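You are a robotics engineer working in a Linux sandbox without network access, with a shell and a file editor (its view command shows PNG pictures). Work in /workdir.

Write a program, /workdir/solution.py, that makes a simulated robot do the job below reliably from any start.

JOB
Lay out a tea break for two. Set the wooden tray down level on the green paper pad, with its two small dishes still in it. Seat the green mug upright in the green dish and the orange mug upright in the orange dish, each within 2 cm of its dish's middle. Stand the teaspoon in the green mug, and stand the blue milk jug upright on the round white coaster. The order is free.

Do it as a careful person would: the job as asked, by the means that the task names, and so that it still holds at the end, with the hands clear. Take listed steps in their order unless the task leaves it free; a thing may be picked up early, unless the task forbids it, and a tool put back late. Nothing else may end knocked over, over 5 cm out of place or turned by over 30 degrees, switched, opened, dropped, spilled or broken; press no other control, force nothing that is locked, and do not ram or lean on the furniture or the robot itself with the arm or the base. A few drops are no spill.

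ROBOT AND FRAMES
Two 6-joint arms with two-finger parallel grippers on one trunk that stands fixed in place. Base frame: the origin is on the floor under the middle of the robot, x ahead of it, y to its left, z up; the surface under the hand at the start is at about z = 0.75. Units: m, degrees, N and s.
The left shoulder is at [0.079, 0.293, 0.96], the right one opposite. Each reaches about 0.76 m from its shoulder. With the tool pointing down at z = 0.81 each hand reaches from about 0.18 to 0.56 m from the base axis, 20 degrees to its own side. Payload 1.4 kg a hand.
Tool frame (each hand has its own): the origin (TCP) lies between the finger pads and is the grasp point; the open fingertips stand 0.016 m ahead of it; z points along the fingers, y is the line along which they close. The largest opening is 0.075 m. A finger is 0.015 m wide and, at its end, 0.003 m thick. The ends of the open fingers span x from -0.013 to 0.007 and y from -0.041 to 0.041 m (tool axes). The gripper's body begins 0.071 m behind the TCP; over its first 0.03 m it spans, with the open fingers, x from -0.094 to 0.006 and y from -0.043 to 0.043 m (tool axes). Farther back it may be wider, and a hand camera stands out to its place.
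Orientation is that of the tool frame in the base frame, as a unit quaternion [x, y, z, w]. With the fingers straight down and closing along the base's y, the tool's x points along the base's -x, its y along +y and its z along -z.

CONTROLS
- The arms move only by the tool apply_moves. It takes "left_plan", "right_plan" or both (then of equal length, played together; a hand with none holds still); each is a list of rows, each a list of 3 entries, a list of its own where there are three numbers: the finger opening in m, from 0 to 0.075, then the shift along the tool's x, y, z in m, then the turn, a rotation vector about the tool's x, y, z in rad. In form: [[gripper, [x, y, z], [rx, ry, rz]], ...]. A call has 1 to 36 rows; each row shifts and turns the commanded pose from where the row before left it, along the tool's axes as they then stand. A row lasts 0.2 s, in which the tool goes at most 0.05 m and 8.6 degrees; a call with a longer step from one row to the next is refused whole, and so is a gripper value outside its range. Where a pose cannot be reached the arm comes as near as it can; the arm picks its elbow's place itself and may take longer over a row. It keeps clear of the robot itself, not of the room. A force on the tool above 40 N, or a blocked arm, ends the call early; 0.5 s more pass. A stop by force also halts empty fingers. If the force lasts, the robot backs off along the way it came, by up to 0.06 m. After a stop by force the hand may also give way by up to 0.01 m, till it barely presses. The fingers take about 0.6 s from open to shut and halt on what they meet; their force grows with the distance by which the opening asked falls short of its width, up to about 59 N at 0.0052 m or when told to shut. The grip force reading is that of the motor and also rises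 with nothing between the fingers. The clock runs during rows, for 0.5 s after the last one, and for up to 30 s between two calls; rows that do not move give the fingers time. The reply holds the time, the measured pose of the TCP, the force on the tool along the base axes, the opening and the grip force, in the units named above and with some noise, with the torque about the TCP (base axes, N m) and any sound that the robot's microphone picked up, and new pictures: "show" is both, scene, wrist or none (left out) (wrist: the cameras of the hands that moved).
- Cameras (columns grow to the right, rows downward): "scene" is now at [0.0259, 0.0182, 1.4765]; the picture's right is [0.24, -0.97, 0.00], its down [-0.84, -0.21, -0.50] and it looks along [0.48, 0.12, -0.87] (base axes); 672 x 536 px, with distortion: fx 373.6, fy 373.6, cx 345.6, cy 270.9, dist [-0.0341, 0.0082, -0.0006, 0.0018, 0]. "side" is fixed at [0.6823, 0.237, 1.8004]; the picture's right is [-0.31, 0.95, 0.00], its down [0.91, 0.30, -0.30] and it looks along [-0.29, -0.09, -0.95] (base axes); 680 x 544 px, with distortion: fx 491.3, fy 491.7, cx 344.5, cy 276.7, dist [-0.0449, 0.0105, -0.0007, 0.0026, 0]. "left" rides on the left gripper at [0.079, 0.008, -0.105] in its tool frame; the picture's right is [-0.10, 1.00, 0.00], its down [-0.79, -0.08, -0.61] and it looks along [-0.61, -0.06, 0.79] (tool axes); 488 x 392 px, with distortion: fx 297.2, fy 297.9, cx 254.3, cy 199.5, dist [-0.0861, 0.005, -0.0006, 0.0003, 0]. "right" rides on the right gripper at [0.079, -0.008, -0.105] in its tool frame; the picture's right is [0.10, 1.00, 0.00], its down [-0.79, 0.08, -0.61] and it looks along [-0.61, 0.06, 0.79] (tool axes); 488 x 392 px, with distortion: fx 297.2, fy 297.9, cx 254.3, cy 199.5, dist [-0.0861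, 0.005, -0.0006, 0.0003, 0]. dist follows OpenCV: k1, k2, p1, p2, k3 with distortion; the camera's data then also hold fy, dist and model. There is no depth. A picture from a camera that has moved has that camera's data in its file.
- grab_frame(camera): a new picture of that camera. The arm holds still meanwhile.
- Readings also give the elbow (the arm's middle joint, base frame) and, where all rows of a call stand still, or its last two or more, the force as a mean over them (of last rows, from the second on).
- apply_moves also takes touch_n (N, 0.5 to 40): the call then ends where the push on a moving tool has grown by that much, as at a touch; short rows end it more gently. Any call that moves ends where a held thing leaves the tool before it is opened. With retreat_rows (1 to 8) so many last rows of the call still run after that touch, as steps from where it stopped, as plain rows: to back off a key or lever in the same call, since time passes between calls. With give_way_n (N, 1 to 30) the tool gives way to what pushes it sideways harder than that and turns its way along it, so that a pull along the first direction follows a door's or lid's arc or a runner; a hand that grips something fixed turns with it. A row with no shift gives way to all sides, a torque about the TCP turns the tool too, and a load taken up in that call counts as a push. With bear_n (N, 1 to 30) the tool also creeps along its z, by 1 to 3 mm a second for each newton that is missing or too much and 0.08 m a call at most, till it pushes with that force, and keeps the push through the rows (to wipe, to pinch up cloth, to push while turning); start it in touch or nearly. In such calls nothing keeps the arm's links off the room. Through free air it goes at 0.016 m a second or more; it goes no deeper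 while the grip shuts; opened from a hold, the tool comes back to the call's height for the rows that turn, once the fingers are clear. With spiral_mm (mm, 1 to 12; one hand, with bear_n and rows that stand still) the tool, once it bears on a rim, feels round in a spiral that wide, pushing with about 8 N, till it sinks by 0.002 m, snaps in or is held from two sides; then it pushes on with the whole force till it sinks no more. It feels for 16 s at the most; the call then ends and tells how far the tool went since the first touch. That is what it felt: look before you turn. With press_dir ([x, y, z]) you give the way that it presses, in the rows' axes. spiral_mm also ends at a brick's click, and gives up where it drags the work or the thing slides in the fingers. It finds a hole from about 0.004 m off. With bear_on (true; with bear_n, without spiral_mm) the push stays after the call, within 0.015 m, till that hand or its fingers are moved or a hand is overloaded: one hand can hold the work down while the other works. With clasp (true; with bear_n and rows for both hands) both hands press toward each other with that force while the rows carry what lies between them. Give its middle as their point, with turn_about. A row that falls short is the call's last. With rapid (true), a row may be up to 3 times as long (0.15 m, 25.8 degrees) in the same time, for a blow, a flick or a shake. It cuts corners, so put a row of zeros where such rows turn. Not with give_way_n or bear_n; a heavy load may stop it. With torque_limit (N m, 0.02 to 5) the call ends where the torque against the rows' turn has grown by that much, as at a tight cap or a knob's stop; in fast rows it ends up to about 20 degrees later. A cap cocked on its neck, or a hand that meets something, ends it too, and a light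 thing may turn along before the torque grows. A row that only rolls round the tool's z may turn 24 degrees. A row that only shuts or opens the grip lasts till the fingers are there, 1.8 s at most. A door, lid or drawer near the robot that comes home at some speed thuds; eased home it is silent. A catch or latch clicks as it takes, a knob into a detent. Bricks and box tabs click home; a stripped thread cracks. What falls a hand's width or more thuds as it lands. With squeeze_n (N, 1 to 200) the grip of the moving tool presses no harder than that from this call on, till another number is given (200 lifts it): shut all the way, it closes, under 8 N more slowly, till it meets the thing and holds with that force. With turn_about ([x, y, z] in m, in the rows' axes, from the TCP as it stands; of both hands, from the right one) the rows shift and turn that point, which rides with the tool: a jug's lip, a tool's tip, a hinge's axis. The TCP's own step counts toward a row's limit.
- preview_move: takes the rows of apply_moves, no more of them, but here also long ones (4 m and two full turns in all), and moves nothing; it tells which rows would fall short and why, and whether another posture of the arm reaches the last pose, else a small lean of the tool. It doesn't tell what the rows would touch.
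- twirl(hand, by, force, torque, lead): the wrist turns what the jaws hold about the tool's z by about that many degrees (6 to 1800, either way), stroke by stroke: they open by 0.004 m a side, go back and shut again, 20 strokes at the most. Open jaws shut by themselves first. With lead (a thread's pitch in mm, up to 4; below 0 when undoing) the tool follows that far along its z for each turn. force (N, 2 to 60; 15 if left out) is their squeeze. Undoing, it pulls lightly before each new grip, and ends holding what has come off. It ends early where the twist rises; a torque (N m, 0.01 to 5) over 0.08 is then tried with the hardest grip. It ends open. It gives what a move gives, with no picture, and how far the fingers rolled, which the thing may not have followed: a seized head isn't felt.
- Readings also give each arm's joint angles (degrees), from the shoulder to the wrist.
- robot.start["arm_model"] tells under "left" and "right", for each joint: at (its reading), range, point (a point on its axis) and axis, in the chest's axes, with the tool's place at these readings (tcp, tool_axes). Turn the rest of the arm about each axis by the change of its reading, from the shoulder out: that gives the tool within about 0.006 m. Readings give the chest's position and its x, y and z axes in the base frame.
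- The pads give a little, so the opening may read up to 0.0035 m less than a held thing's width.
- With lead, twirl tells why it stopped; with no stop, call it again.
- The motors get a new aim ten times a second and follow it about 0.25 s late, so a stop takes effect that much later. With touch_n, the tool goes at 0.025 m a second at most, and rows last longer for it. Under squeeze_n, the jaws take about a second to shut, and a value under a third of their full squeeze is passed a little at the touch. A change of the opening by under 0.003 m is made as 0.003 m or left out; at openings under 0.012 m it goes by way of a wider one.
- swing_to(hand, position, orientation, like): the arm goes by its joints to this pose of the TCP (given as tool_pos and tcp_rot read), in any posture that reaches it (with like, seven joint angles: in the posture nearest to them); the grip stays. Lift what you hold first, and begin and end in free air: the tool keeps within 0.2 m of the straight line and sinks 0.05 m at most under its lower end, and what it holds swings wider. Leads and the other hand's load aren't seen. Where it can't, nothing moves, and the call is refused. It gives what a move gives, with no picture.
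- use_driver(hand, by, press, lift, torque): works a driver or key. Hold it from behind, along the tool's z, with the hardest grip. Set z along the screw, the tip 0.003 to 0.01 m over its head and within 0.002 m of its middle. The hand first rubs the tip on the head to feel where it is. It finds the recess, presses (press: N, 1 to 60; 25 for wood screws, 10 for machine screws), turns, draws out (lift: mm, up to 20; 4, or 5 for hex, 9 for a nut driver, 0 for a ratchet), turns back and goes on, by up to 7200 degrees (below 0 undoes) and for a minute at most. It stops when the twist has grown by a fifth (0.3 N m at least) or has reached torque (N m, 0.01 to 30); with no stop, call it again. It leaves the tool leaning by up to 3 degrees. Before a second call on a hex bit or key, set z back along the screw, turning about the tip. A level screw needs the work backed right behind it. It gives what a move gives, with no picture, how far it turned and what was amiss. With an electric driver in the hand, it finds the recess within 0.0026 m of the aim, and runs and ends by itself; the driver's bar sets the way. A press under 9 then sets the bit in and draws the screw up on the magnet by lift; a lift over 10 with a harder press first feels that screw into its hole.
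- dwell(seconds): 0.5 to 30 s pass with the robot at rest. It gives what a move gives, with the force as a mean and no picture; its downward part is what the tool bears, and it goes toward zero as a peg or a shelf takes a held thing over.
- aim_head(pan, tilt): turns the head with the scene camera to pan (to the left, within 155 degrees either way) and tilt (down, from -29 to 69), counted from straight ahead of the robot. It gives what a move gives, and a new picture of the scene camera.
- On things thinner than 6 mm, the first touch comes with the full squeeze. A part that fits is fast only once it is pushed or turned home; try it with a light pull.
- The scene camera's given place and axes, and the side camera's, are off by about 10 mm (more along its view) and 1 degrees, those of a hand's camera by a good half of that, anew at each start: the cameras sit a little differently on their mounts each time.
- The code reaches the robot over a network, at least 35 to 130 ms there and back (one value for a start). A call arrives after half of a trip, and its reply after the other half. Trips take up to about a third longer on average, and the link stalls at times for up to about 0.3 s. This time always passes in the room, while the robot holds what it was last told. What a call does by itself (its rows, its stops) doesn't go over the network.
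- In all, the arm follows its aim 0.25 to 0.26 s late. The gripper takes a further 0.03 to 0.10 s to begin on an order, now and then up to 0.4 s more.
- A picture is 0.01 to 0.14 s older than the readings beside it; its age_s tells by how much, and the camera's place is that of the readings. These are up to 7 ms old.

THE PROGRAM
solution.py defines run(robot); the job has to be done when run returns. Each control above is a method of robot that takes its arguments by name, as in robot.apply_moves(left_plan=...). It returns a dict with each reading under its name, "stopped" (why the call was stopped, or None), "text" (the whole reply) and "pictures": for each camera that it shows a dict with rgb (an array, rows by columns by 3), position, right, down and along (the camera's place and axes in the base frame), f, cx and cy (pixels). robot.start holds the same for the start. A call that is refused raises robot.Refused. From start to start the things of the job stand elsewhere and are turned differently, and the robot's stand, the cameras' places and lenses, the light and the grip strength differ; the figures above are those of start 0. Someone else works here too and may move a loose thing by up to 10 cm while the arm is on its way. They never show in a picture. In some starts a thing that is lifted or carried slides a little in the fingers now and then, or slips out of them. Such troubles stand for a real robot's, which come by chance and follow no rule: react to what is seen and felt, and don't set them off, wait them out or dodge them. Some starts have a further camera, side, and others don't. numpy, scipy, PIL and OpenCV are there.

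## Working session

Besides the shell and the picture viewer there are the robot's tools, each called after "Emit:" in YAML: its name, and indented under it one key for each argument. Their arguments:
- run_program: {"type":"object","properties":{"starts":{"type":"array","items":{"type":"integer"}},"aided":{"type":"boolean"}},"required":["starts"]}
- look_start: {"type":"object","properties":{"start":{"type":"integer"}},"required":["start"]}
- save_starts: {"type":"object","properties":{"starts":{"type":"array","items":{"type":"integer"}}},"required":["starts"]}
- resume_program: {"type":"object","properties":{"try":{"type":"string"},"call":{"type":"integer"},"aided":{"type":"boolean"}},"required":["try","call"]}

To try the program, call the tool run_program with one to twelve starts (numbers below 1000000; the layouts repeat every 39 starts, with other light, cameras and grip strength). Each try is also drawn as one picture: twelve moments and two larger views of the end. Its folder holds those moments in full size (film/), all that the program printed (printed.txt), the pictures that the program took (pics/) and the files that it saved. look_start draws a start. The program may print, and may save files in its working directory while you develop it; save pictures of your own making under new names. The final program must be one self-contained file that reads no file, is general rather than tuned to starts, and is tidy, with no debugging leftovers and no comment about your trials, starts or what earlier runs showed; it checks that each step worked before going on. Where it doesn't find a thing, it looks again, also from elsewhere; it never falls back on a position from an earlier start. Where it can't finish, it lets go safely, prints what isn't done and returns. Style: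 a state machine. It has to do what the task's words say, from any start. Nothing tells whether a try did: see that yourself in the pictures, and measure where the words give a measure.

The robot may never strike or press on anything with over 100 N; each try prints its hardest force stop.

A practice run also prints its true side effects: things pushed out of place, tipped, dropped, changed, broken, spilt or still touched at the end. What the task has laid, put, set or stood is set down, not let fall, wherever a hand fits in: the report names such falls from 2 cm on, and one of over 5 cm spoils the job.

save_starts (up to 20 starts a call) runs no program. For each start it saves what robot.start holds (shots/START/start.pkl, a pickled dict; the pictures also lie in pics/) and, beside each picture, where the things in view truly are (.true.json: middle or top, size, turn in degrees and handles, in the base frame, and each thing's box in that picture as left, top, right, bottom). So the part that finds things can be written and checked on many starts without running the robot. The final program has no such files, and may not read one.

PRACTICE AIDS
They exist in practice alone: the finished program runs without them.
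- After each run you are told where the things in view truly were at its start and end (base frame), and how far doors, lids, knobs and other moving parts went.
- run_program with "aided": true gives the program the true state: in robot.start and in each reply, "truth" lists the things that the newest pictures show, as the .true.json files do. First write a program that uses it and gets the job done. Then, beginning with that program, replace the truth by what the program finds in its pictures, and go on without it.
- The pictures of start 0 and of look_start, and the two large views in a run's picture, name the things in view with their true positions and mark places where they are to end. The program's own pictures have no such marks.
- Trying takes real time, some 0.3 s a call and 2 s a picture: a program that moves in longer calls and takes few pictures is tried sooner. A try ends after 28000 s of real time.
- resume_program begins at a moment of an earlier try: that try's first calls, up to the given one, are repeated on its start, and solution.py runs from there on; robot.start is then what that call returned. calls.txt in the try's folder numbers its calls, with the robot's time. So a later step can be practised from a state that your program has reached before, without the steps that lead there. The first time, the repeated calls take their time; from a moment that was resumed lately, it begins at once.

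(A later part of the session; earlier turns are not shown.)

```bash
cd /workdir && cat prog/c_scene.py
```

```text
# ---------------------------------------------------------------- seeing

# Each paint as log red over green, log blue over green and log brightness, all relative to the table top.
PAINTS = {"table": (0, 0, 0), "paper": (-0.42, -0.03, -0.14), "green": (-0.62, -0.4, -0.8),
          "orange": (0.54, -0.8, -0.8), "mint": (-0.48, -0.1, -0.28), "peach": (0.34, -0.15, -0.35),
          "blue": (-0.62, 0.87, -1.0), "white": (-0.09, 0.34, 0.19), "wood": (0.12, 0, -0.2),
          "mouth": (-0.05, 0.26, -0.3), "steel": (-0.02, 0.3, -0.4), "dark": (-0.08, 0.3, -1.5),
          "shade": (0.2, 0.05, -0.85)}
FOUND, IN_SIGHT = 0.6, 0.3   # the least match, and the least share in sight, at which a thing counts as seen
OUTLINED = 0.45              # the share of its outline that must lie on edges to bear that out


def contrast_axis(paint, behind):
    """Weights that turn the difference between two paints into 1, trusting hue more than brightness."""
    change = np.subtract(paint, behind)
    weighted = change * (1, 0.6, 0.15)
    return weighted / np.maximum((weighted * change).sum(-1, keepdims=True), 1e-3)


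def backdrops(layers):
    """The colour behind a thing that stands on the bare table, or before each of the layers."""
    return np.array([PAINTS["table"]] + [PAINTS[paint or "table"] for _, paint, _ in layers])


def log_colours(rgb):
    red, green, blue = np.moveaxis(np.log(rgb.astype(np.float32) + 6), 2, 0)
    return np.dstack([red - green - 0.09, blue - green + 0.35, green - 5.3])


def colour_cast(picture):
    """By how much the hue of the table top in a picture is off. Overexposed parts of it tell nothing."""
    rgb = picture["rgb"][::4, ::4]
    colour = log_colours(rgb)
    table = (abs(colour) < (0.16, 0.12, 0.5)).all(2)
    telling = table & (rgb.max(2) < 252)
    if telling.mean() < 0.05:
        return np.zeros(3)
    return np.median(colour[telling], 0) * (1, 1, 0) * telling.sum() / table.sum()


class View:
    """A picture, with maps of how well each pixel suits each paint."""

    def __init__(self, picture, cast=0):
        self.rgb = picture["rgb"].astype(np.float32)
        self.size = np.array(self.rgb.shape[1::-1])
        self.focal = np.array([picture["f"], picture.get("fy", picture["f"])])
        self.centre = np.array([picture["cx"], picture["cy"]])
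        self.distortion = picture.get("dist", np.zeros(5))
        axes = Rotation.from_matrix(np.transpose([picture[key] for key in ("right", "down", "along")]))
        self.given_pose = frame(picture["position"], axes.as_matrix())
        self.colour = log_colours(cv2.GaussianBlur(self.rgb, (0, 0), 0.7)) - np.float32(cast)
        u, v, light = np.moveaxis(self.colour, 2, 0)
        greenish, reddish = ramp(u, -0.15, -0.3) * ramp(v, 0.4, 0.25), ramp(u, 0.14, 0.24)
        grey = ramp(v, 0.08, 0.18) * ramp(abs(u + 0.04), 0.24, 0.16)
        woody = ramp(u, -0.08, 0) * ramp(u, 0.5, 0.38)
        self.maps = {"paper": greenish, "mint": greenish, "green": ramp(u + 0.15 * v, -0.1, -0.22) * ramp(v, 0.2, 0.1),
                     "peach": reddish * ramp(u - 0.8 * v + 0.3 * light, -0.05, 0.1), "orange": reddish,
                     "blue": ramp(v - u, 0.6, 0.9) * ramp(v, 0.35, 0.5), "white": grey * ramp(light, -0.7, -0.4),
                     "mouth": grey * ramp(light, -2.2, -1.7), "steel": ramp(v, -0.15, -0.05) * ramp(abs(u), 0.3, 0.2),
                     "wood": woody, "shade": woody, "dark": ramp(light, -0.4, -0.8),
                     "table": ramp(abs(u), 0.16, 0.12) * ramp(v, 0.11, 0.08) * ramp(light, -0.8, -0.6)}

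    def pixels(self, points):
        x, y = np.moveaxis(points[..., :2] / np.maximum(points[..., 2:], 1e-3), -1, 0)
        k1, k2, p1, p2 = self.distortion[:4]
        r2 = np.minimum(x * x + y * y, 2.0)
        k = 1 + k1 * r2 + k2 * r2 * r2
        return np.stack([x * k + 2 * p1 * x * y + p2 * (r2 + 2 * x * x),
                         y * k + 2 * p2 * x * y + p1 * (r2 + 2 * y * y)], -1) * self.focal + self.centre

    def inside(self, pixels, border=1):
        return ((pixels > border) & (pixels < self.size - 1 - border)).all(-1)

    def sample(self, image, pixels):
        return cv2.remap(image, pixels.astype(np.float32), None, cv2.INTER_LINEAR, borderMode=cv2.BORDER_REPLICATE)

    def match(self, probes, poses, hidden):
        """For poses in the camera's frame: how well the probes suit the picture, and the share of them in sight."""
        scores, shares = [], []
        for probe in probes:
            points = transform(poses, probe.points)
            pixels = self.pixels(points)
            weight = np.ones(points.shape[:2])
            if probe.facing is not None:
                facing = probe.facing @ np.swapaxes(poses[:, :3, :3], 1, 2)
                cosine = -(facing * points).sum(2) / np.linalg.norm(facing, axis=2) / np.linalg.norm(points, axis=2)
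                weight = ramp(cosine, 0.03, 0.2)
            seen = weight * self.inside(pixels) * (points[..., 2] > 0.03) * (self.sample(hidden, pixels) == 0)
            suits = self.sample(self.maps[probe.paint], pixels)
            for beside in (self.pixels(transform(poses, others)) for others in probe.beside):
                seen *= self.inside(beside) * (self.sample(hidden, beside) == 0)
                change = self.sample(self.colour, pixels) - self.sample(self.colour, beside)
                contrast = change @ contrast_axis(PAINTS[probe.paint], PAINTS[probe.against])
                suits = np.minimum(suits, ramp(contrast, 0.05, 0.35))
            scores.append(((seen * suits).sum(1) + FOUND) / (seen.sum(1) + 1))
            shares.append(seen.sum(1) / np.maximum(weight.sum(1), 1e-6))
        return (np.min(scores, 0) + np.mean(scores, 0)) / 2, np.mean(shares, 0)

    def ranking(self, probes, poses, hidden):
        """The indices of the poses, from the best match down. A match counts for less if little of it is in sight."""
        parts = [part for part in np.array_split(poses, 1 + len(poses) // 4000) if len(part)]
        results = [self.match(probes, part, hidden) for part in parts]
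        return np.argsort(np.concatenate([[]] + [(0.3 - score) * np.sqrt(share) for score, share in results]))

    def coverage(self, poses, *gains):
        """For poses of a can in the camera's frame: the sum of one map over each of its faces."""
        total = 0
        for (points, normals), gain in zip(can_faces(), gains):
            points, normals = transform(poses, points), normals @ np.swapaxes(poses[:, :3, :3], 1, 2)
            area, pixels = -(normals * points).sum(2) / np.linalg.norm(points, axis=2), self.pixels(points)
            total += (area.clip(0) * self.inside(pixels) * (points[..., 2] > 0.03) * self.sample(gain, pixels)).sum(1)
        return total

    @staticmethod
    def outlines(pieces):
        """The corners of each convex piece's outline, in the camera's frame."""
        for piece in pieces:
            piece = piece[piece[:, 2] > 0.02]
            flat = (piece[:, :2] / piece[:, 2:]).astype(np.float32)
            if len(piece) > 2 and (flat.min(0) < 1.5).all() and (flat.max(0) > -1.5).all():
                corners = cv2.convexHull(flat, returnPoints=False)[:, 0]
                yield piece[np.r_[corners, corners[0]]]

    def draw(self, layers):
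        """For layers (owner, paint, pieces) from back to front: the number of the one that each pixel shows."""
        index = np.zeros(self.rgb.shape[:2], np.uint8)
        for number, (_, _, pieces) in enumerate(layers, 1):
            for corners in self.outlines(pieces):
                eighths = np.round(np.clip(self.pixels(corners), -3000, 3000) * 8).astype(np.int32)
                cv2.fillPoly(index, [eighths], number, shift=3)
        return index

    def trace(self, layers, spacing=4):
        """Samples the outlines that stay in sight: their layer, the layer behind, the point and its normal."""
        samples = [np.zeros((0, 6))]
        for number, (_, paint, pieces) in enumerate(layers, 1):
            for corners in self.outlines(pieces if paint else ()):
                sides = np.diff(np.clip(self.pixels(corners), -3000, 3000), axis=0)
                lengths = np.hypot(*sides.T) + 1e-9
                ends = np.r_[0, np.cumsum(lengths)]
                way = np.arange(spacing / 2, ends[-1], spacing)
                k = np.searchsorted(ends, way) - 1
                share = ((way - ends[k]) / lengths[k])[:, None]
                share = share * corners[k, 2:] / (share * corners[k, 2:] + (1 - share) * corners[k + 1, 2:])
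                samples.append(np.c_[np.full(len(k), number), corners[k] + (corners[k + 1] - corners[k]) * share,
                                     sides[k, ::-1] * (1, -1) / lengths[k, None]])
        samples = np.vstack(samples)
        samples = samples[self.inside(self.pixels(samples[:, 1:4]), 5)]
        layer, points, normals = samples[:, 0].astype(int), samples[:, 1:4], samples[:, 4:]
        index, pixels = self.draw(layers), self.pixels(points)
        deep, within, behind, far = (index[tuple(np.round(pixels + off * normals).astype(int).T[::-1])]
                                     for off in (-3, -1, 2.5, 4.5))
        free = (within == layer) & (deep <= layer) & (behind < layer) & (far < layer)
        return layer[free], behind[free], points[free], normals[free]

    def edges(self, paint, behind, points, normals, reach):
        """Looks across one outline for a paint's edge: how many pixels out it lies, and how sure that is."""
        pixels = self.pixels(points)

        def across(image, offsets):
            return self.sample(image, pixels[:, None] + normals[:, None] * offsets[..., None])

        wide = np.arange(-reach - 4, reach + 5.0)[None]
        level = (across(self.colour, wide) * contrast_axis(PAINTS[paint], behind)[:, None]).sum(2)
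        step = cv2.filter2D(level, -1, np.array([[0.2, 0.4, 0.4, 0, -0.4, -0.4, -0.2]]))
        suits = across(self.maps[paint], wide)
        peak = (step[:, 4:-4] >= step[:, 3:-5]) & (step[:, 4:-4] >= step[:, 5:-3])
        sure = peak * ramp(step[:, 4:-4], 0.05, 0.55) * np.maximum(suits[:, 3:-5], suits[:, 2:-6])
        offsets, rows, expected, slack = wide[0, 4:-4], np.arange(len(pixels)), 0, reach
        if reach > 5:   # the whole outline votes on where it has shifted to
            shifts = np.transpose(grid(*[np.linspace(-reach, reach, 25)] * 2))
            shifts = shifts[np.hypot(*shifts.T) <= reach]
            slack = 2 + reach / 8
            widened = cv2.dilate(sure, np.ones((1, 1 + 2 * int(slack / 2)), np.uint8))
            votes = widened[rows, np.round(shifts @ normals.T).astype(int) + reach].sum(1)
            expected = normals @ shifts[np.argmax(votes * (1 - 0.3 * (shifts ** 2).sum(1) / reach ** 2)), :, None]
        nearness = np.exp(-0.7 * ((offsets - expected) / slack) ** 2) * np.ones_like(sure)
        best = np.argmax(sure * nearness, 1)
        fine = offsets[best, None] + np.arange(-3, 3.1, 0.5)
        strip = across(self.rgb, fine)
        slope = -(np.diff(strip, axis=1) * (strip[:, :3].mean(1) - strip[:, -3:].mean(1))[:, None]).sum(2)
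        slope = np.maximum(slope, 0) ** 2 + 1e-6
        sure = sure[rows, best] * (nearness[rows, best] > 0.1)
        return (slope * (fine[:, 1:] - 0.25)).sum(1) / slope.sum(1), sure * (sure > 0.2)


def changed_share(before, after):
    """How much of the disc in a square patch shows colours that were nowhere near there before."""
    after = after - np.median(after - before, (0, 1))
    near = np.ones((5, 5), np.uint8)
    excess = np.maximum(after - cv2.dilate(before, near), cv2.erode(before, near) - after)
    disc = cv2.getStructuringElement(cv2.MORPH_ELLIPSE, before.shape[:2]) > 0
    return (excess.max(2) > 0.07)[disc].mean()


def spread(shifts, turns):
    """Standard deviations of a step, from millimetres and degrees."""
    return np.r_[np.broadcast_to(shifts, 3) / 1000, np.radians(np.broadcast_to(turns, 3))]


CAMERA_ERROR, MOUNT_ERROR = spread((8, 8, 14), 0.9), spread((3, 3, 6), 0.5)
JOINT_ERROR, FLEX = np.radians((0.8, 0.6, 0.6, 2.0, 2.0, 3.0)), spread(1.5, 0.7)
STANDING, IN_HAND = spread((12, 12, 0.5), (0.3, 0.3, 12)), spread((4, 1, 7), (2, 3, 2))
SET_DOWN, LEANING, LYING = spread((4, 4, 1.5), (1.5, 1.5, 4)), spread(10, 12), spread((10, 3, 10), (2, 10, 8))
DRIFT, SLIDE = spread((1, 1, 0.1), (0.05, 0.05, 1)), spread((1.5, 0.3, 2), (0.7, 1, 0.7))


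class Scene:
    """Where things, hands and cameras truly are: a tree of poses, each with a Kalman filtered correction.

    A hand's pose is its reading, corrected for constant errors of the joints and for a flex that
    changes with the posture. Every picture is fitted with all of these at once.
    """

    def __init__(self, start):
        nodes = [*SHAPES, *SIDES, *(side + " joints" for side in SIDES),
                 *(name + " camera" for name in (*SIDES, "scene", "side"))]
        self.slot = {node: slice(6 * i, 6 * i + 6) for i, node in enumerate(nodes)}
        self.mean, self.covariance = np.zeros(6 * len(nodes)), np.eye(6 * len(nodes))
        self.parent, self.base, self.lever, self.joints, self.gap = {}, {}, {}, {}, {}
        self.missing = set(SHAPES)
        self.refuted = {name: [] for name in SHAPES}   # where a hand has looked for it in vain
        self.unsteady = set()                          # vessels that may lean or lie
        self.set_down = set()                          # things that still stand as a hand left them
        self.bare_table = np.zeros((0, 2), np.float32)
        self.empty_mouth = None
        self.casts = {camera: [colour_cast(picture)] for camera, picture in start["pictures"].items()}
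        for side in SIDES:
            self.reset(side + " joints", None, np.eye(4), JOINT_ERROR)
            self.reset(side, side + " joints", np.eye(4), FLEX)
        self.read(start)
        for side in SIDES:
            mount = np.linalg.inv(self.reading(side)) @ View(start["pictures"][side]).given_pose
            self.reset(side + " camera", side, mount, MOUNT_ERROR)
        for camera in ("scene", "side"):
            self.reset(camera + " camera", None, np.eye(4), CAMERA_ERROR)

    def reset(self, node, parent, pose, deviation):
        slot = self.slot[node]
        self.parent[node], self.base[node], self.mean[slot] = parent, pose, 0
        self.covariance[slot], self.covariance[:, slot] = 0, 0
        self.loosen(node, deviation)

    def loosen(self, node, deviation):
        """Adds to the doubt about a pose. For a held thing the deviations go along and about the axes of the tool."""
        steps = np.diag(deviation)
        if node in SHAPES and self.parent[node] in SIDES:
            axes, fingers = np.split(np.linalg.inv(self.base[node])[:3], [3], axis=1)
            steps = np.block([[axes, np.cross(fingers, axes, axis=0)], [0 * axes, axes]]) @ steps
        self.covariance[self.slot[node], self.slot[node]] += steps @ steps.T

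    def read(self, reply):
        for side in SIDES:
            reading = frame(reply[side + "_tool_pos"], Rotation.from_quat(reply[side + "_tcp_rot"]).as_matrix())
< truncated lines 256-441 >
....mean - prior))
            self.mean = self.mean + step
        return np.linalg.inv(total)

    def note_table(self, view, camera):
        """Adds the large stretches of bare table top that a picture shows, as points a centimetre apart."""
        x, y = np.meshgrid(np.arange(-0.2, 1.3, 0.01), np.arange(-1, 1, 0.01))
        spots = transform(self.seen_from(camera, shift(z=TABLE)), np.dstack([x, y, 0 * x]))
        pixels = view.pixels(spots)
        bare = view.inside(pixels) & (spots[..., 2] > 0.1) & (view.sample(view.maps["table"], pixels) > 0.5)
        bare = cv2.morphologyEx(bare.astype(np.uint8), cv2.MORPH_OPEN, np.ones((3, 3), np.uint8))
        stretch = cv2.connectedComponents(bare)[1]
        large = (bare > 0) & (np.bincount(stretch.ravel())[stretch] > 300)
        self.bare_table = np.unique(np.vstack([self.bare_table, np.c_[x[large], y[large]]]).astype(np.float32), axis=0)

    def table_margin(self, poses):
        """How far poses lie within the outline of all the table top that has been seen."""
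        if len(self.bare_table) < 3:
            return np.full(len(poses), np.inf)
        outline = cv2.convexHull(self.bare_table)[:, 0]
        sides = np.roll(outline, -1, 0) - outline
        inward = sides[:, ::-1] * (-1, 1) / np.hypot(*sides.T)[:, None]
        return (poses[:, :2, 3] @ inward.T - (outline * inward).sum(1)).min(1)

    def is_bare(self, poses, radius):
        """Whether the table top has been seen bare all round poses."""
        seen = cKDTree(self.bare_table).query_ball_point(poses[:, :2, 3], radius, return_length=True)
        return seen > 0.93 * np.pi * (radius / 0.01) ** 2

    def hidden_from(self, view, camera, name, others):
        """The pixels in which the robot or other things may cover a thing."""
        covering = [other for other in others if other != name and {name, other} != set(DISHES.values())
                    and SHAPES[other].level >= SHAPES[name].level]
        return view.draw(self.layers(camera, covering)).clip(0, 1)

    def likely_spots(self, camera, name, others):
        """Upright poses, on the table within the arms' reach, at which a thing is to be sought."""
        x, y = grid(np.arange(0.05, 0.96, 0.005), np.arange(-0.75, 0.75, 0.005))
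        poses = shift(x, y, self.floor_under(name, x, y))
        eye = self.pose(camera + " camera")
        likely = (np.hypot(x - 0.06, abs(y) - 0.3) < 0.88) & (self.table_margin(poses) > -0.02)
        likely &= distance(poses, eye) < 2.8 * (eye[2, 3] - TABLE)
        if name == "spoon":   # one that lies far from the tea things belongs to other work
            likely &= "pad" in self.base and distance(poses, self.pose("pad")) < 0.68
        for other in others:
            if {name, other} <= set(with_contents("tray")):
                likely &= distance(poses, self.pose(other)) < (0.08 if "tray" in (name, other) else 0.15)
        if camera not in SIDES:
            likely &= sum(distance(poses, place) < 0.04 for place in self.refuted[name]) < 2
        return poses[likely]

    def candidates(self, view, camera, name, others):
        """A few poses at which the colours suit a standing thing best."""
        if name == "tray" and camera in SIDES and not set(DISHES.values()) & set(others):
            return
        shape = SHAPES[name]
        hidden, poses = self.hidden_from(view, camera, name, others), self.likely_spots(camera, name, others)
        if name != "tray" and len(shape.yaws) > 1:   # the first probe is round, and narrows the places down
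            poses = poses[view.ranking(shape.probes[:1], self.seen_from(camera, poses), hidden)[:300]]
        poses = (poses[:, None] @ turn("z", np.array(shape.yaws))).reshape(-1, 4, 4)
        poses = poses[view.ranking(shape.probes, self.seen_from(camera, poses), hidden)]
        for _ in range(3):
            if len(poses):
                score, share = view.match(shape.probes, self.seen_from(camera, poses[:1]), hidden)
                if score[0] > FOUND and share[0] > shape.findable:
                    yield poses[0]
                poses = poses[distance(poses, poses[0]) > 0.05]

    def toppled_candidates(self, view, camera, name, others):
        """For each of several ways to lean or lie, the pose in which a vessel covers the most of its paint."""
        wall = self.paint_gain(view, camera, name, others)
        ends = (view.maps["mouth"] - 0.3) * (wall != 0) if name in DISHES else wall
        spots = self.likely_spots(camera, name, others)[::3]
        if not len(spots):
            return
        near = spots[distance(spots, spots[view.coverage(self.seen_from(camera, spots), wall).argmax()]) < 0.07]
        for tilt, roll in ((20, 0), (40, 0), (65, 0), (89, 65), (89, -65)):   # lying, it rests on its handle
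            middle = 0.038 * np.sin(np.radians(tilt)) + MUG_HEIGHT / 2 * np.cos(np.radians(tilt))
            attitudes = turn("z", np.arange(0, 360, 12)) @ turn("y", tilt) @ turn("z", roll) @ shift(z=-MUG_HEIGHT / 2)
            poses = (near[:, None] @ shift(z=middle) @ attitudes).reshape(-1, 4, 4)
            scores = view.coverage(self.seen_from(camera, poses), wall, ends, wall * (roll != 0))
            if scores.max() > 5:
                yield poses[scores.argmax()]
                if roll:
                    yield poses[scores.argmax()] @ END_FOR_END

    def search(self, view, camera, name, others):
        """The candidate that its outline bears out best, or None. Tray and dishes bear out each other."""
        poses = list(self.candidates(view, camera, name, others))
        if name in DISHES.values():
            return poses[0] if poses else None
        if name == "tray" and poses:   # its walls have several edges side by side
            poses = poses[0] @ shift([0, -0.015, 0.015, 0, 0], [0, 0, 0, -0.015, 0.015])
        if name in self.unsteady:
            poses += self.toppled_candidates(view, camera, name, others)
        best, best_share = None, -1 if name == "tray" else OUTLINED - 0.05
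        for pose in poses:
            trial = deepcopy(self)
            trial.move(name, pose)
            trial.fit(view, camera, [*others, name])
            if name in VESSELS:
                handle = turn("z", trial.handle_turn(view, camera, name, others))
                pose = pose @ handle
                trial.move(name, trial.pose(name) @ handle)
                trial.fit(view, camera, [*others, name])
            share = trial.outline_share(view, camera, name, others)
            if name in self.unsteady & set(self.base):   # a vessel that topples keeps its foot near where it was
                share -= 0.1 * (distance(pose @ END_FOR_END, self.pose(name)) < distance(pose, self.pose(name)))
            if share > best_share:
                best, best_share = pose, share + 0.05
        return best

    def tray_motion(self, view, camera, name, pose, others):
        """If a thing in the tray has been found at a new pose, and the tray has gone along with it: their motion."""
        if "tray" not in self.base or name not in self.base or name not in (*DISHES.values(), *self.mugs_in_tray()):
            return None
        if distance(pose, self.pose(name)) < 0.02:
            return None
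        best, best_share = None, max(self.outline_share(view, camera, "tray", others), OUTLINED) + 0.1
        for angle in (0, -20, 20):
            motion = shift(*pose[:2, 3]) @ turn("z", angle) @ shift(*-self.pose(name)[:2, 3])
            trial = deepcopy(self)
            names = {name, *others, *trial.shove_tray(motion)}
            trial.fit(view, camera, names)
            share = trial.outline_share(view, camera, "tray", names)
            if share > best_share:
                best, best_share = motion, share
        return best

    def paint_gain(self, view, camera, name, others):
        """For each pixel: above zero if a vessel's paint stands out there, below if not, zero where it is hidden."""
        paint = SHAPES[name].parts[0][0]
        below = self.layers(camera, [other for other in others if other not in VESSELS])
        behind = backdrops(below)[view.draw(below)]
        level = ((view.colour - behind) * contrast_axis(PAINTS[paint], behind)).sum(2)
        near_paint = cv2.dilate(view.maps[paint], np.ones((5, 5), np.uint8))
        return (ramp(level, 0.1, 0.5) * near_paint - 0.3) * (self.hidden_from(view, camera, name, others) == 0)

    def handle_turn(self, view, camera, name, others):
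        """By how much a vessel must be turned for its handle to lie where the picture shows one."""
        (paint, pieces), gain = SHAPES[name].parts[0], self.paint_gain(view, camera, name, others)
        pose, angles = self.seen_from(camera, self.pose(name)), np.arange(0, 360, 10)
        masks = (view.draw([(name, paint, [transform(turned, piece) for piece in pieces])])
                 for turned in pose @ turn("z", angles))
        areas = np.array([gain[mask > 0].sum() for mask in masks]) * (pose[2, 3] / view.focal[0]) ** 2
        settled = np.degrees(np.sqrt(self.covariance[self.slot[name], self.slot[name]][5, 5])) < 8
        return angles[np.argmax(areas + (2e-4 if settled else 3e-5) * (angles == 0))]

    def outline_share(self, view, camera, name, others):
        """How much of a thing's outline, as far as it is in sight, lies on an edge of its paint."""
        layers = self.layers(camera, {name, *others})
        layer, behind, points, normals = view.trace(layers)
        hits = []
        for number in np.unique(layer):
            (owner, paint, _), own = layers[number - 1], layer == number
            if owner == name:
                offsets, sure = view.edges(paint, backdrops(layers)[behind[own]], points[own], normals[own], 5)
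                hits.extend((sure > 0.3) & (abs(offsets) < 1.3 + 0.001 * view.focal[0] / points[own, 2]))
        return sum(hits) / (len(hits) + 5)

    def judge(self, view, camera, name, others):
        """True if the picture shows the thing in its place, False if it is not there, None if there is no telling."""
        for mug in self.known():
            if DISHES.get(mug) == name and not self.held(mug) and distance(self.pose(mug), self.pose(name)) < 0.03:
                covered = mug in others and self.judge(view, camera, mug, others)
                return True if covered else None
        least_outline = OUTLINED
        if name == "tray" and camera not in SIDES and not self.held(name):
            least_outline += 0.1   # shifted along its walls, it would still keep much of its outline
        elif any(self.judge(view, camera, dish, others) for dish in with_contents(name)[1:] if dish in others):
            return True
        score, share = view.match(SHAPES[name].probes, self.seen_from(camera, self.pose(name)[None]),
                                  self.hidden_from(view, camera, name, others))
        if share[0] < IN_SIGHT:
            return None
        return bool(score[0] > FOUND or self.outline_share(view, camera, name, others) > least_outline)

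    def sees_spoon_in_mug(self, view):
        """Compares the green mug's mouth in a picture of the head camera with how it looked while empty."""
        x, y = np.meshgrid(*[np.linspace(-0.03, 0.03, 41)] * 2)
        pose = self.seen_from("scene", shift(*self.pose("green mug")[:3, 3]))
        mouth = view.sample(view.colour, view.pixels(transform(pose, np.dstack([x, y, np.full_like(x, MUG_HEIGHT)]))))
        if not self.spoon_in_mug() or self.empty_mouth is None:
            self.empty_mouth = mouth
        return changed_share(self.empty_mouth, mouth) > 0.03

    def observe(self, picture, camera, wanted=()):
        """Updates the estimate from a picture, and searches it for wanted things that are not where they were.

        Returns the names of the things that it shows.
        """
        self.casts[camera].append(colour_cast(picture))
        view = View(picture, np.median(self.casts[camera], 0))
        if camera not in SIDES:
            self.base[camera + " camera"] = view.given_pose
            self.note_table(view, camera)
        for name in self.known():
            self.loosen(name, SLIDE if self.parent[name] in SIDES else DRIFT)
        wanted = [name for name in SHAPES if name in wanted and not (name in self.base and self.held(name))]
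        # Pictures show too little of the spoon to follow it while it is in a hand or in the mug.
        names = [name for name in self.known()
                 if name not in self.missing and not (name == "spoon" and self.parent[name])]
        prior = self.mean.copy()

        def refit():
            self.mean = prior.copy()
            return self.fit(view, camera, names)

        def move(name, pose):
            self.move(name, pose)
            for thing in with_contents(name):
                prior[self.slot[thing]] = 0

        def seek(name):
            pose = self.search(view, camera, name, names)
            if pose is None:
                return
            motion = self.tray_motion(view, camera, name, pose, names)
            if motion is None:
                move(name, pose)
            else:
                for thing in self.shove_tray(motion):
                    prior[self.slot[thing]] = 0
                    names.extend({thing} - set(names))
            names.extend({name} - set(names))

        covariance = refit()
        for name in names:
            if self.parent[name] == camera and self.judge(view, camera, name, names) is False:
                self.loosen(name, 2 * IN_HAND)   # it may have slid far between the fingers
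                covariance = refit()
        gone = [name for name in names if self.judge(view, camera, name, names) is False]
        if gone:
            names = [name for name in names if name not in gone]
            if camera in SIDES:
                for name in set(gone) & set(wanted):
                    self.refuted[name].append(self.pose(name))
            covariance = refit()
        in_mug = set()
        if camera == "scene" and "spoon" in wanted and "green mug" in names and self.sees_spoon_in_mug(view):
            in_mug.add("spoon")
        sought = [name for name in wanted if name not in names and name not in in_mug]
        for name in sought:
            if name not in names:
                seek(name)
        if set(sought) & set(names):
            covariance = refit()
        for name in set(wanted) & set(names) & set(VESSELS) - self.set_down:
            angle = self.handle_turn(view, camera, name, names)
            if angle:
                move(name, self.pose(name) @ turn("z", angle))
                covariance = refit()
        self.covariance = covariance
        shown = in_mug | {name for name in names if self.judge(view, camera, name, names)}
        self.missing = (self.missing | set(sought)) - shown
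        if camera in SIDES:
            self.refuted.update({name: [] for name in shown})
        return shown
```

```bash
cd /workdir && cat prog/a_geometry.py prog/e_arm.py; cat tools/show.py tools/testlying.py
```

```text
"""Lays out a tea break for two.

The program has four layers: geometry, a picture of the scene that is kept up to date from the
cameras (Scene), a planner that picks grasps and paths in it (Planner), and a state machine that
moves one thing at a time and checks each step (TeaBreak).

Poses are 4 x 4 matrices, mostly in batches. Lengths are in metres, angles in degrees.
"""
from collections import Counter
from copy import deepcopy
from dataclasses import dataclass, replace
from itertools import accumulate, chain, product

import cv2
import numpy as np
from scipy.spatial import cKDTree
from scipy.spatial.transform import Rotation

SIDES = ("left", "right")
TABLE = 0.75
OPEN = 0.075


# ---------------------------------------------------------------- geometry

def shift(x=0.0, y=0.0, z=0.0):
    offset = np.stack(np.broadcast_arrays(x, y, z), -1)
    pose = np.tile(np.eye(4), offset.shape[:-1] + (1, 1))
    pose[..., :3, 3] = offset
    return pose


def turn(axis, angle):
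    i, j = {"x": (1, 2), "y": (2, 0), "z": (0, 1)}[axis]
    pose = np.tile(np.eye(4), np.shape(angle) + (1, 1))
    pose[..., i, i] = pose[..., j, j] = np.cos(np.radians(angle))
    pose[..., j, i] = np.sin(np.radians(angle))
    pose[..., i, j] = -pose[..., j, i]
    return pose


def pointing(heading, tilt=0.0, lean=0.0):
    """A tool that points down, tilted towards a heading and leant along its closing line."""
    return turn("z", heading) @ turn("y", 180 - tilt) @ turn("x", lean)


def frame(position, axes):
    pose = shift(*position)
    pose[:3, :3] = axes
    return pose


def nudge(step):
    """The pose for a shift and a rotation vector (radians)."""
    return frame(step[:3], cv2.Rodrigues(np.array(step[3:], float))[0])


def step_between(start, end):
    local = np.linalg.inv(start) @ end
    return np.r_[local[:3, 3], Rotation.from_matrix(local[:3, :3]).as_rotvec()]


def transform(pose, points):
    return np.asarray(points) @ np.swapaxes(pose[..., :3, :3], -1, -2) + pose[..., None, :3, 3]


def distance(a, b):
    return np.linalg.norm(a[..., :3, 3] - b[..., :3, 3], axis=-1)


def tilt_of(pose):
    return np.degrees(np.arccos(np.clip(pose[..., 2, 2], -1, 1)))


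def yaw_of(pose):
    return np.degrees(np.arctan2(pose[..., 1, 0], pose[..., 0, 0]))


def levelled(pose, height):
    return shift(pose[0, 3], pose[1, 3], height) @ turn("z", yaw_of(pose))


def at_height(pose, height):
    return shift(z=height - pose[..., 2, 3]) @ pose


def wrap(angle):
    return (angle + 180) % 360 - 180


def ramp(value, zero, one):
    return np.clip((value - zero) / (one - zero), 0, 1)


def grid(*axes):
    return [values.ravel() for values in np.meshgrid(*axes, indexing="ij")]


# ---------------------------------------------------------------- the arms

ARM_BASE = {"left": (0.06, 0.3, 0.96), "right": (0.06, -0.3, 0.96)}
SHOULDER, UPPER_ARM, FOREARM, WRIST = 0.02, 0.264, (-0.06, 0.0, 0.245), 0.074
FORE, CROOK = np.linalg.norm(FOREARM), np.arctan2(-FOREARM[0], FOREARM[2])
HAND = (0.044, 0.0, 0.1663)
JOINT_MIN = np.array([-140.0, -86.0, 19.0, -87.0, -87.0, -117.0])
JOINT_MAX = np.array([140.0, 116.0, 172.0, 87.0, 87.0, 117.0])
BENT = 39.0   # with the elbow straighter than this, the hand takes seconds to come to where it is read


def link_poses(side, joints):
    """The pose of each of the six joints, then that of the tool."""
    offsets = (ARM_BASE[side], (SHOULDER, 0, 0), (0, 0, UPPER_ARM), FOREARM, (0, 0, WRIST), (0, 0, 0))
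    poses = [np.eye(4)]
    for offset, axis, angle in zip(offsets, "zyyyxz", np.moveaxis(joints, -1, 0)):
        poses.append(poses[-1] @ shift(*offset) @ turn(axis, angle))
    return poses[1:] + [poses[-1] @ shift(*HAND)]


def tool_pose(side, joints):
    return link_poses(side, joints)[-1]


def stretch_at(elbow):
    """The distance from shoulder to wrist."""
    return np.sqrt(UPPER_ARM ** 2 + FORE ** 2 + 2 * UPPER_ARM * FORE * np.cos(np.radians(elbow) - CROOK))


def joints_for(side, tool, straightest=JOINT_MIN[2]):
    """Joint angles for a tool pose. Out of reach the elbow is past its limit by a degree for each millimetre."""
    wrist = tool[..., :3, 3] - tool[..., :3, :3] @ np.array(HAND) - ARM_BASE[side]
    swing = np.arctan2(wrist[..., 1], wrist[..., 0])
    local = turn("z", -np.degrees(swing)) @ tool
    yaw = -np.arcsin(np.clip(local[..., 1, 2], -1, 1))
    pitch = np.arctan2(local[..., 0, 2], local[..., 2, 2]) % (2 * np.pi)
    roll = np.arctan2(local[..., 1, 0], local[..., 1, 1])
    out = np.hypot(wrist[..., 0], wrist[..., 1]) - SHOULDER - WRIST * np.sin(pitch)
    up = wrist[..., 2] - WRIST * np.cos(pitch)
    stretch = np.minimum(np.hypot(out, up), stretch_at(straightest))
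    bend = np.arccos(np.clip((stretch ** 2 - UPPER_ARM ** 2 - FORE ** 2) / (2 * UPPER_ARM * FORE), -1, 1))
    shoulder = np.arctan2(out, up) - np.arctan2(FORE * np.sin(bend), UPPER_ARM + FORE * np.cos(bend))
    elbow = bend + CROOK
    beyond = np.radians(1000 * (np.hypot(out, up) - stretch))
    return np.degrees(np.stack([swing, shoulder, elbow - beyond, pitch - shoulder - elbow, yaw, roll], -1))


def joint_room(joints):
    """Degrees left in the tightest joint, or millimetres of reach if that is less. Below zero is out of reach."""
    reach = 1000 * (stretch_at(JOINT_MIN[2]) - stretch_at(np.maximum(joints[..., 2], JOINT_MIN[2])))
    return np.minimum(np.minimum(joints - JOINT_MIN, JOINT_MAX - joints).min(-1), reach)


def within_limits(joints):
    return np.clip(joints, JOINT_MIN, JOINT_MAX)


def reaching(side, tool, straightest=JOINT_MIN[2]):
    """The joint angles within their limits that come nearest to a tool pose."""
    joints = within_limits(joints_for(side, tool, straightest))
    joints[..., 2] = np.maximum(joints[..., 2], straightest)
    return joints


def jacobian(side, joints):
    """The step of the tool, along its own axes, for each radian of each joint."""
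    *links, tool = link_poses(side, joints)
    columns = []
    for link, axis in zip(links, (2, 1, 1, 1, 0, 2)):
        local = np.linalg.inv(tool) @ link
        columns.append(np.r_[np.cross(local[:3, 3], local[:3, axis]), local[:3, axis]])
    return np.transpose(columns)


# Balls (x, y, z, radius) that cover the hand, in the tool frame, and the links, by their index.
PALM_BALLS = np.array([(x, y, -0.083, 0.013) for x in (-0.082, -0.056, -0.03, -0.005) for y in (-0.031, 0, 0.031)]
                      + [(-0.044, 0, -0.12, 0.034), (-0.044, 0, -0.166, 0.038),
                         (0.02, 0, -0.12, 0.008), (0.052, 0, -0.118, 0.008), (0.085, 0, -0.113, 0.016)])
FINGER_BALLS = np.array([(0.003, 0.001, 0.014, 0.002), (-0.006, 0.001, 0.014, 0.002), (0.001, 0.003, -0.005, 0.004),
                         (-0.017, 0.003, -0.005, 0.004), (-0.002, 0.007, -0.028, 0.008), (-0.03, 0.007, -0.028, 0.008),
                         (-0.006, 0.012, -0.055, 0.012), (-0.045, 0.012, -0.055, 0.012),
                         (-0.006, 0.013, -0.078, 0.013), (-0.078, 0.013, -0.078, 0.013)])
LINK_BALLS = {2: np.array([(0, 0, 0, 0.05)] + [(-0.06, 0, z, 0.04) for z in (0.06, 0.12, 0.18, 0.245)]),
              3: np.array([(-0.07, 0, 0.074, 0.044), (-0.05, 0, 0.02, 0.035)])}


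def finger_balls(gap):
    one = FINGER_BALLS + (0, gap / 2, 0, 0)
    return np.vstack([one, one * (1, -1, 1, 1)])


# ---------------------------------------------------------------- moving an arm

STIFFNESS = np.array([80.0, 80.0, 90.0, 15.0, 16.0, 18.0])   # N m per radian
FRICTION = np.array([0.2, 0.6, 0.35, 0.35, 0.3, 0.25])      # degrees by which a moving joint stays behind
FAST, STEADY, SLOW, GENTLE = (0.04, 7.0), (0.022, 5.0), (0.011, 2.5), (0.005, 1.5)   # shift and turn per row
RESTING_ROWS = 3   # at the end of a move: a picture only agrees with the readings once the hand is still


class Stopped(Exception):
    """A move was cut short by a push on the hand, or by the loss of what it held."""


def friction_lead(joints):
    """By how much each joint's command must run ahead along a way."""
    def next_lead(lead, step):
        return np.clip(lead + 4 * step, -FRICTION, FRICTION)

    return np.array(list(accumulate(np.diff(joints, axis=0), next_lead, initial=np.zeros(6))))


def eased(side, joints, pace):
    """A tool pose for each row of a move along a way, easing in and out."""
    poses = tool_pose(side, joints)
    steps = np.array([step_between(a, b) for a, b in zip(poses, poses[1:])])
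    rows = np.r_[0, np.cumsum(np.max([np.linalg.norm(steps[:, :3], axis=1) / pace[0],
                                      np.degrees(np.linalg.norm(steps[:, 3:], axis=1)) / pace[1],
                                      abs(np.diff(joints, axis=0)).max(1) / 9], axis=0) + 1e-6)]
    count = int(rows[-1]) + (3 if rows[-1] > 2 else 1)
    speed = np.minimum(np.minimum(np.arange(1, count + 1), np.arange(count, 0, -1)) / 3, 1)
    times = np.cumsum(np.r_[speed, np.zeros(RESTING_ROWS)]) / speed.sum() * rows[-1]
    return tool_pose(side, np.transpose([np.interp(times, rows, angle) for angle in joints.T]))


class Arm:
    """Moves one arm through true poses, allowing for its reading errors, its sag and its friction."""

    def __init__(self, robot, scene, side):
        self.robot, self.scene, self.side = robot, scene, side
        self.aim = scene.reading(side)
        self.opening = OPEN
        self.load = None          # weight and its centre in the tool frame
        self.trim = np.zeros(6)   # joint angles added to make up for what the arm fell short by

    @property
    def pose(self):
        return self.scene.pose(self.side)

    @property
    def gap(self):
        return self.scene.gap[self.side]

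    def sag(self, joints):
        if self.load is None:
            return np.zeros(6)
        weight, centre = self.load
        force = -weight * tool_pose(self.side, joints)[2, :3]
        return np.degrees(jacobian(self.side, joints).T @ np.r_[force, np.cross(centre, force)] / STIFFNESS)

    def send(self, aims, **options):
        for first in range(0, len(aims), 36):
            poses = [self.aim, *aims[first:first + 36]]
            steps = map(step_between, poses, poses[1:])
            rows = [[self.opening, step[:3].tolist(), step[3:].tolist()] for step in steps]
            reply = self.robot.apply_moves(**{self.side + "_plan": rows}, **options)
            self.scene.read(reply)
            self.aim = poses[-1]
            if reply["stopped"]:
                self.aim, self.trim = self.scene.reading(self.side), np.zeros(6)
                raise Stopped(reply["stopped"])

    def follow(self, way, pace):
        """Goes along joint angles that stand for true poses."""
        joints = self.scene.joint_readings(self.side, tool_pose(self.side, way))
        joints = joints + friction_lead(joints) - [self.sag(row) for row in joints] + self.trim
        fade = np.linspace(1, 0, len(joints))[:, None] ** 2
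        joints += fade * (joints_for(self.side, self.aim) - joints[0])
        self.send(eased(self.side, np.clip(joints, JOINT_MIN - (1, 1, 3, 0.5, 0.5, 0.5), JOINT_MAX + 0.5), pace))
        if self.scene.joints[self.side][2] < BENT - 5:
            self.scene.read(self.robot.dwell(seconds=4))

    def go(self, target, pace=SLOW):
        self.follow(line(self.side, self.pose, target), pace)

    def make_up_for(self, target):
        """Adds what the arm now falls short of a pose by to its coming moves."""
        short = self.scene.joint_readings(self.side, target) - self.scene.joints[self.side]
        self.trim = np.clip(self.trim + 0.8 * short, -5, 5)

    def settle(self, target, tolerance=0.002, tries=3):
        for _ in range(tries):
            if distance(self.pose, target) < tolerance:
                break
            self.make_up_for(target)
            self.go(target)

    def relax(self):
        """Stops pulling or pushing: the command comes to where the tool is."""
        self.load, self.trim = None, np.zeros(6)
        self.go(self.pose)

    def set_fingers(self, opening, squeeze=FULL_SQUEEZE, rows=3):
        self.opening = opening
        self.send([self.aim] * rows, squeeze_n=squeeze)


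from dev import *
S=load('abc')
def scene_of(d):
    sc=S.Scene.__new__(S.Scene); import copy; sc.__dict__=copy.deepcopy(d); sc.__dict__.setdefault("refuted",{k:[] for k in S.SHAPES}); sc.__dict__.setdefault("unsteady",set()); sc.__dict__.setdefault("set_down",set()); sc.__dict__.setdefault("casts",{k:[] for k in ("scene","side","left","right")}); return sc
def pic_of(L):
    p=dict(L['picture']); p['rgb']=cv2.imdecode(p['rgb'],1); return p
def looks(run): return pickle.load(open(f'/workdir/runs/{run}/looks.pkl','rb'))
if __name__=='__main__':
    ims=[];lab=[]; redo='-r' in sys.argv; raw='-n' in sys.argv
    for a in sys.argv[1:]:
        if a[0]=='-': continue
        if '_' in a: LK=looks(a); continue
        L=LK[int(a)]; p=pic_of(L); sc=scene_of(L['before' if redo else 'after'])
        if redo: print(a,sorted(sc.observe(p,L['camera'],L['wanted'])))
        im=p['rgb'][...,::-1].copy() if raw else draw(S,sc,p,L['camera'],1)
        if L['camera']=='scene' and '-f' not in sys.argv:
            c=S.View(p).pixels((np.linalg.inv(sc.pose('scene camera'))@sc.pose('tray'))[:3,3]); im=draw(S,sc,p,'scene',2.5) if not raw else cv2.resize(im,None,fx=2.5,fy=2.5)
            im=cv2.getRectSubPix(im,(488,392),tuple(c*2.5))
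        ims.append(cv2.resize(im,(488,392))); lab.append(a)
    mont(ims,'out/m1.png',min(4,len(ims)),1,lab)
from dev import *
S=load('abd')
exec(open('tools/testplan.py').read().split("def ang")[0].split("S=load('abd')")[1])
def grasps(tilts):
    around,heading,tilt=S.grid(np.arange(45,316,15),(-90,90),tilts)
    g=S.turn("z",around)@S.shift(S.MUG_RADIUS-.002,0,S.MUG_HEIGHT-.012+.006*S.ramp(tilt,50,70))@S.pointing(heading,tilt)@S.shift(.005)
    return g,g,(tilt/30)**2+.4*(abs(S.wrap(around))<60)
rng=np.random.default_rng(int(sys.argv[1])); res=[]
for n in range(int(sys.argv[1]),39,4):
    sc=Fake(true_poses(S,truth(n))); S.GRASPS['green mug']=S.GRASPS['orange mug']=grasps(np.arange(-10,51,10)); P=S.Planner(sc)
    p=P.plan('tray')
    if p.name!='tray': continue
    sc.move('tray',p.goal)
    for name in S.DISHES:
        A=sc.W[name]; D=sc.W[S.DISHES[name]]; d=(A-D)[:2,3]; d/=np.hypot(*d); h=np.degrees(np.arctan2(d[1],d[0]))+rng.uniform(-35,35); out=[]
        T=S.shift(*(D[:2,3]+d*.1),.788)@S.turn('z',h)@S.turn('y',89)@S.turn('z',rng.choice([65,-65]))
        sc.W[name]=T
        for top in (51,61,71):
            S.GRASPS[name]=grasps(np.arange(-10,top,10)); q=S.Planner(sc).plan(name); out.append(q.cost if q else np.inf)
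        res.append(out); sc.W[name]=D@S.shift(z=.0175)@S.turn('z',90)
        if not np.isfinite(out[0]): print(n,name,round(h),np.round(out,1))
print(len(res),np.isfinite(res).sum(0))
```

```bash
cd /workdir && OMP_NUM_THREADS=1 python3 tools/show.py 027_start1045 38 39 40 41
```

```text
(no output)
```

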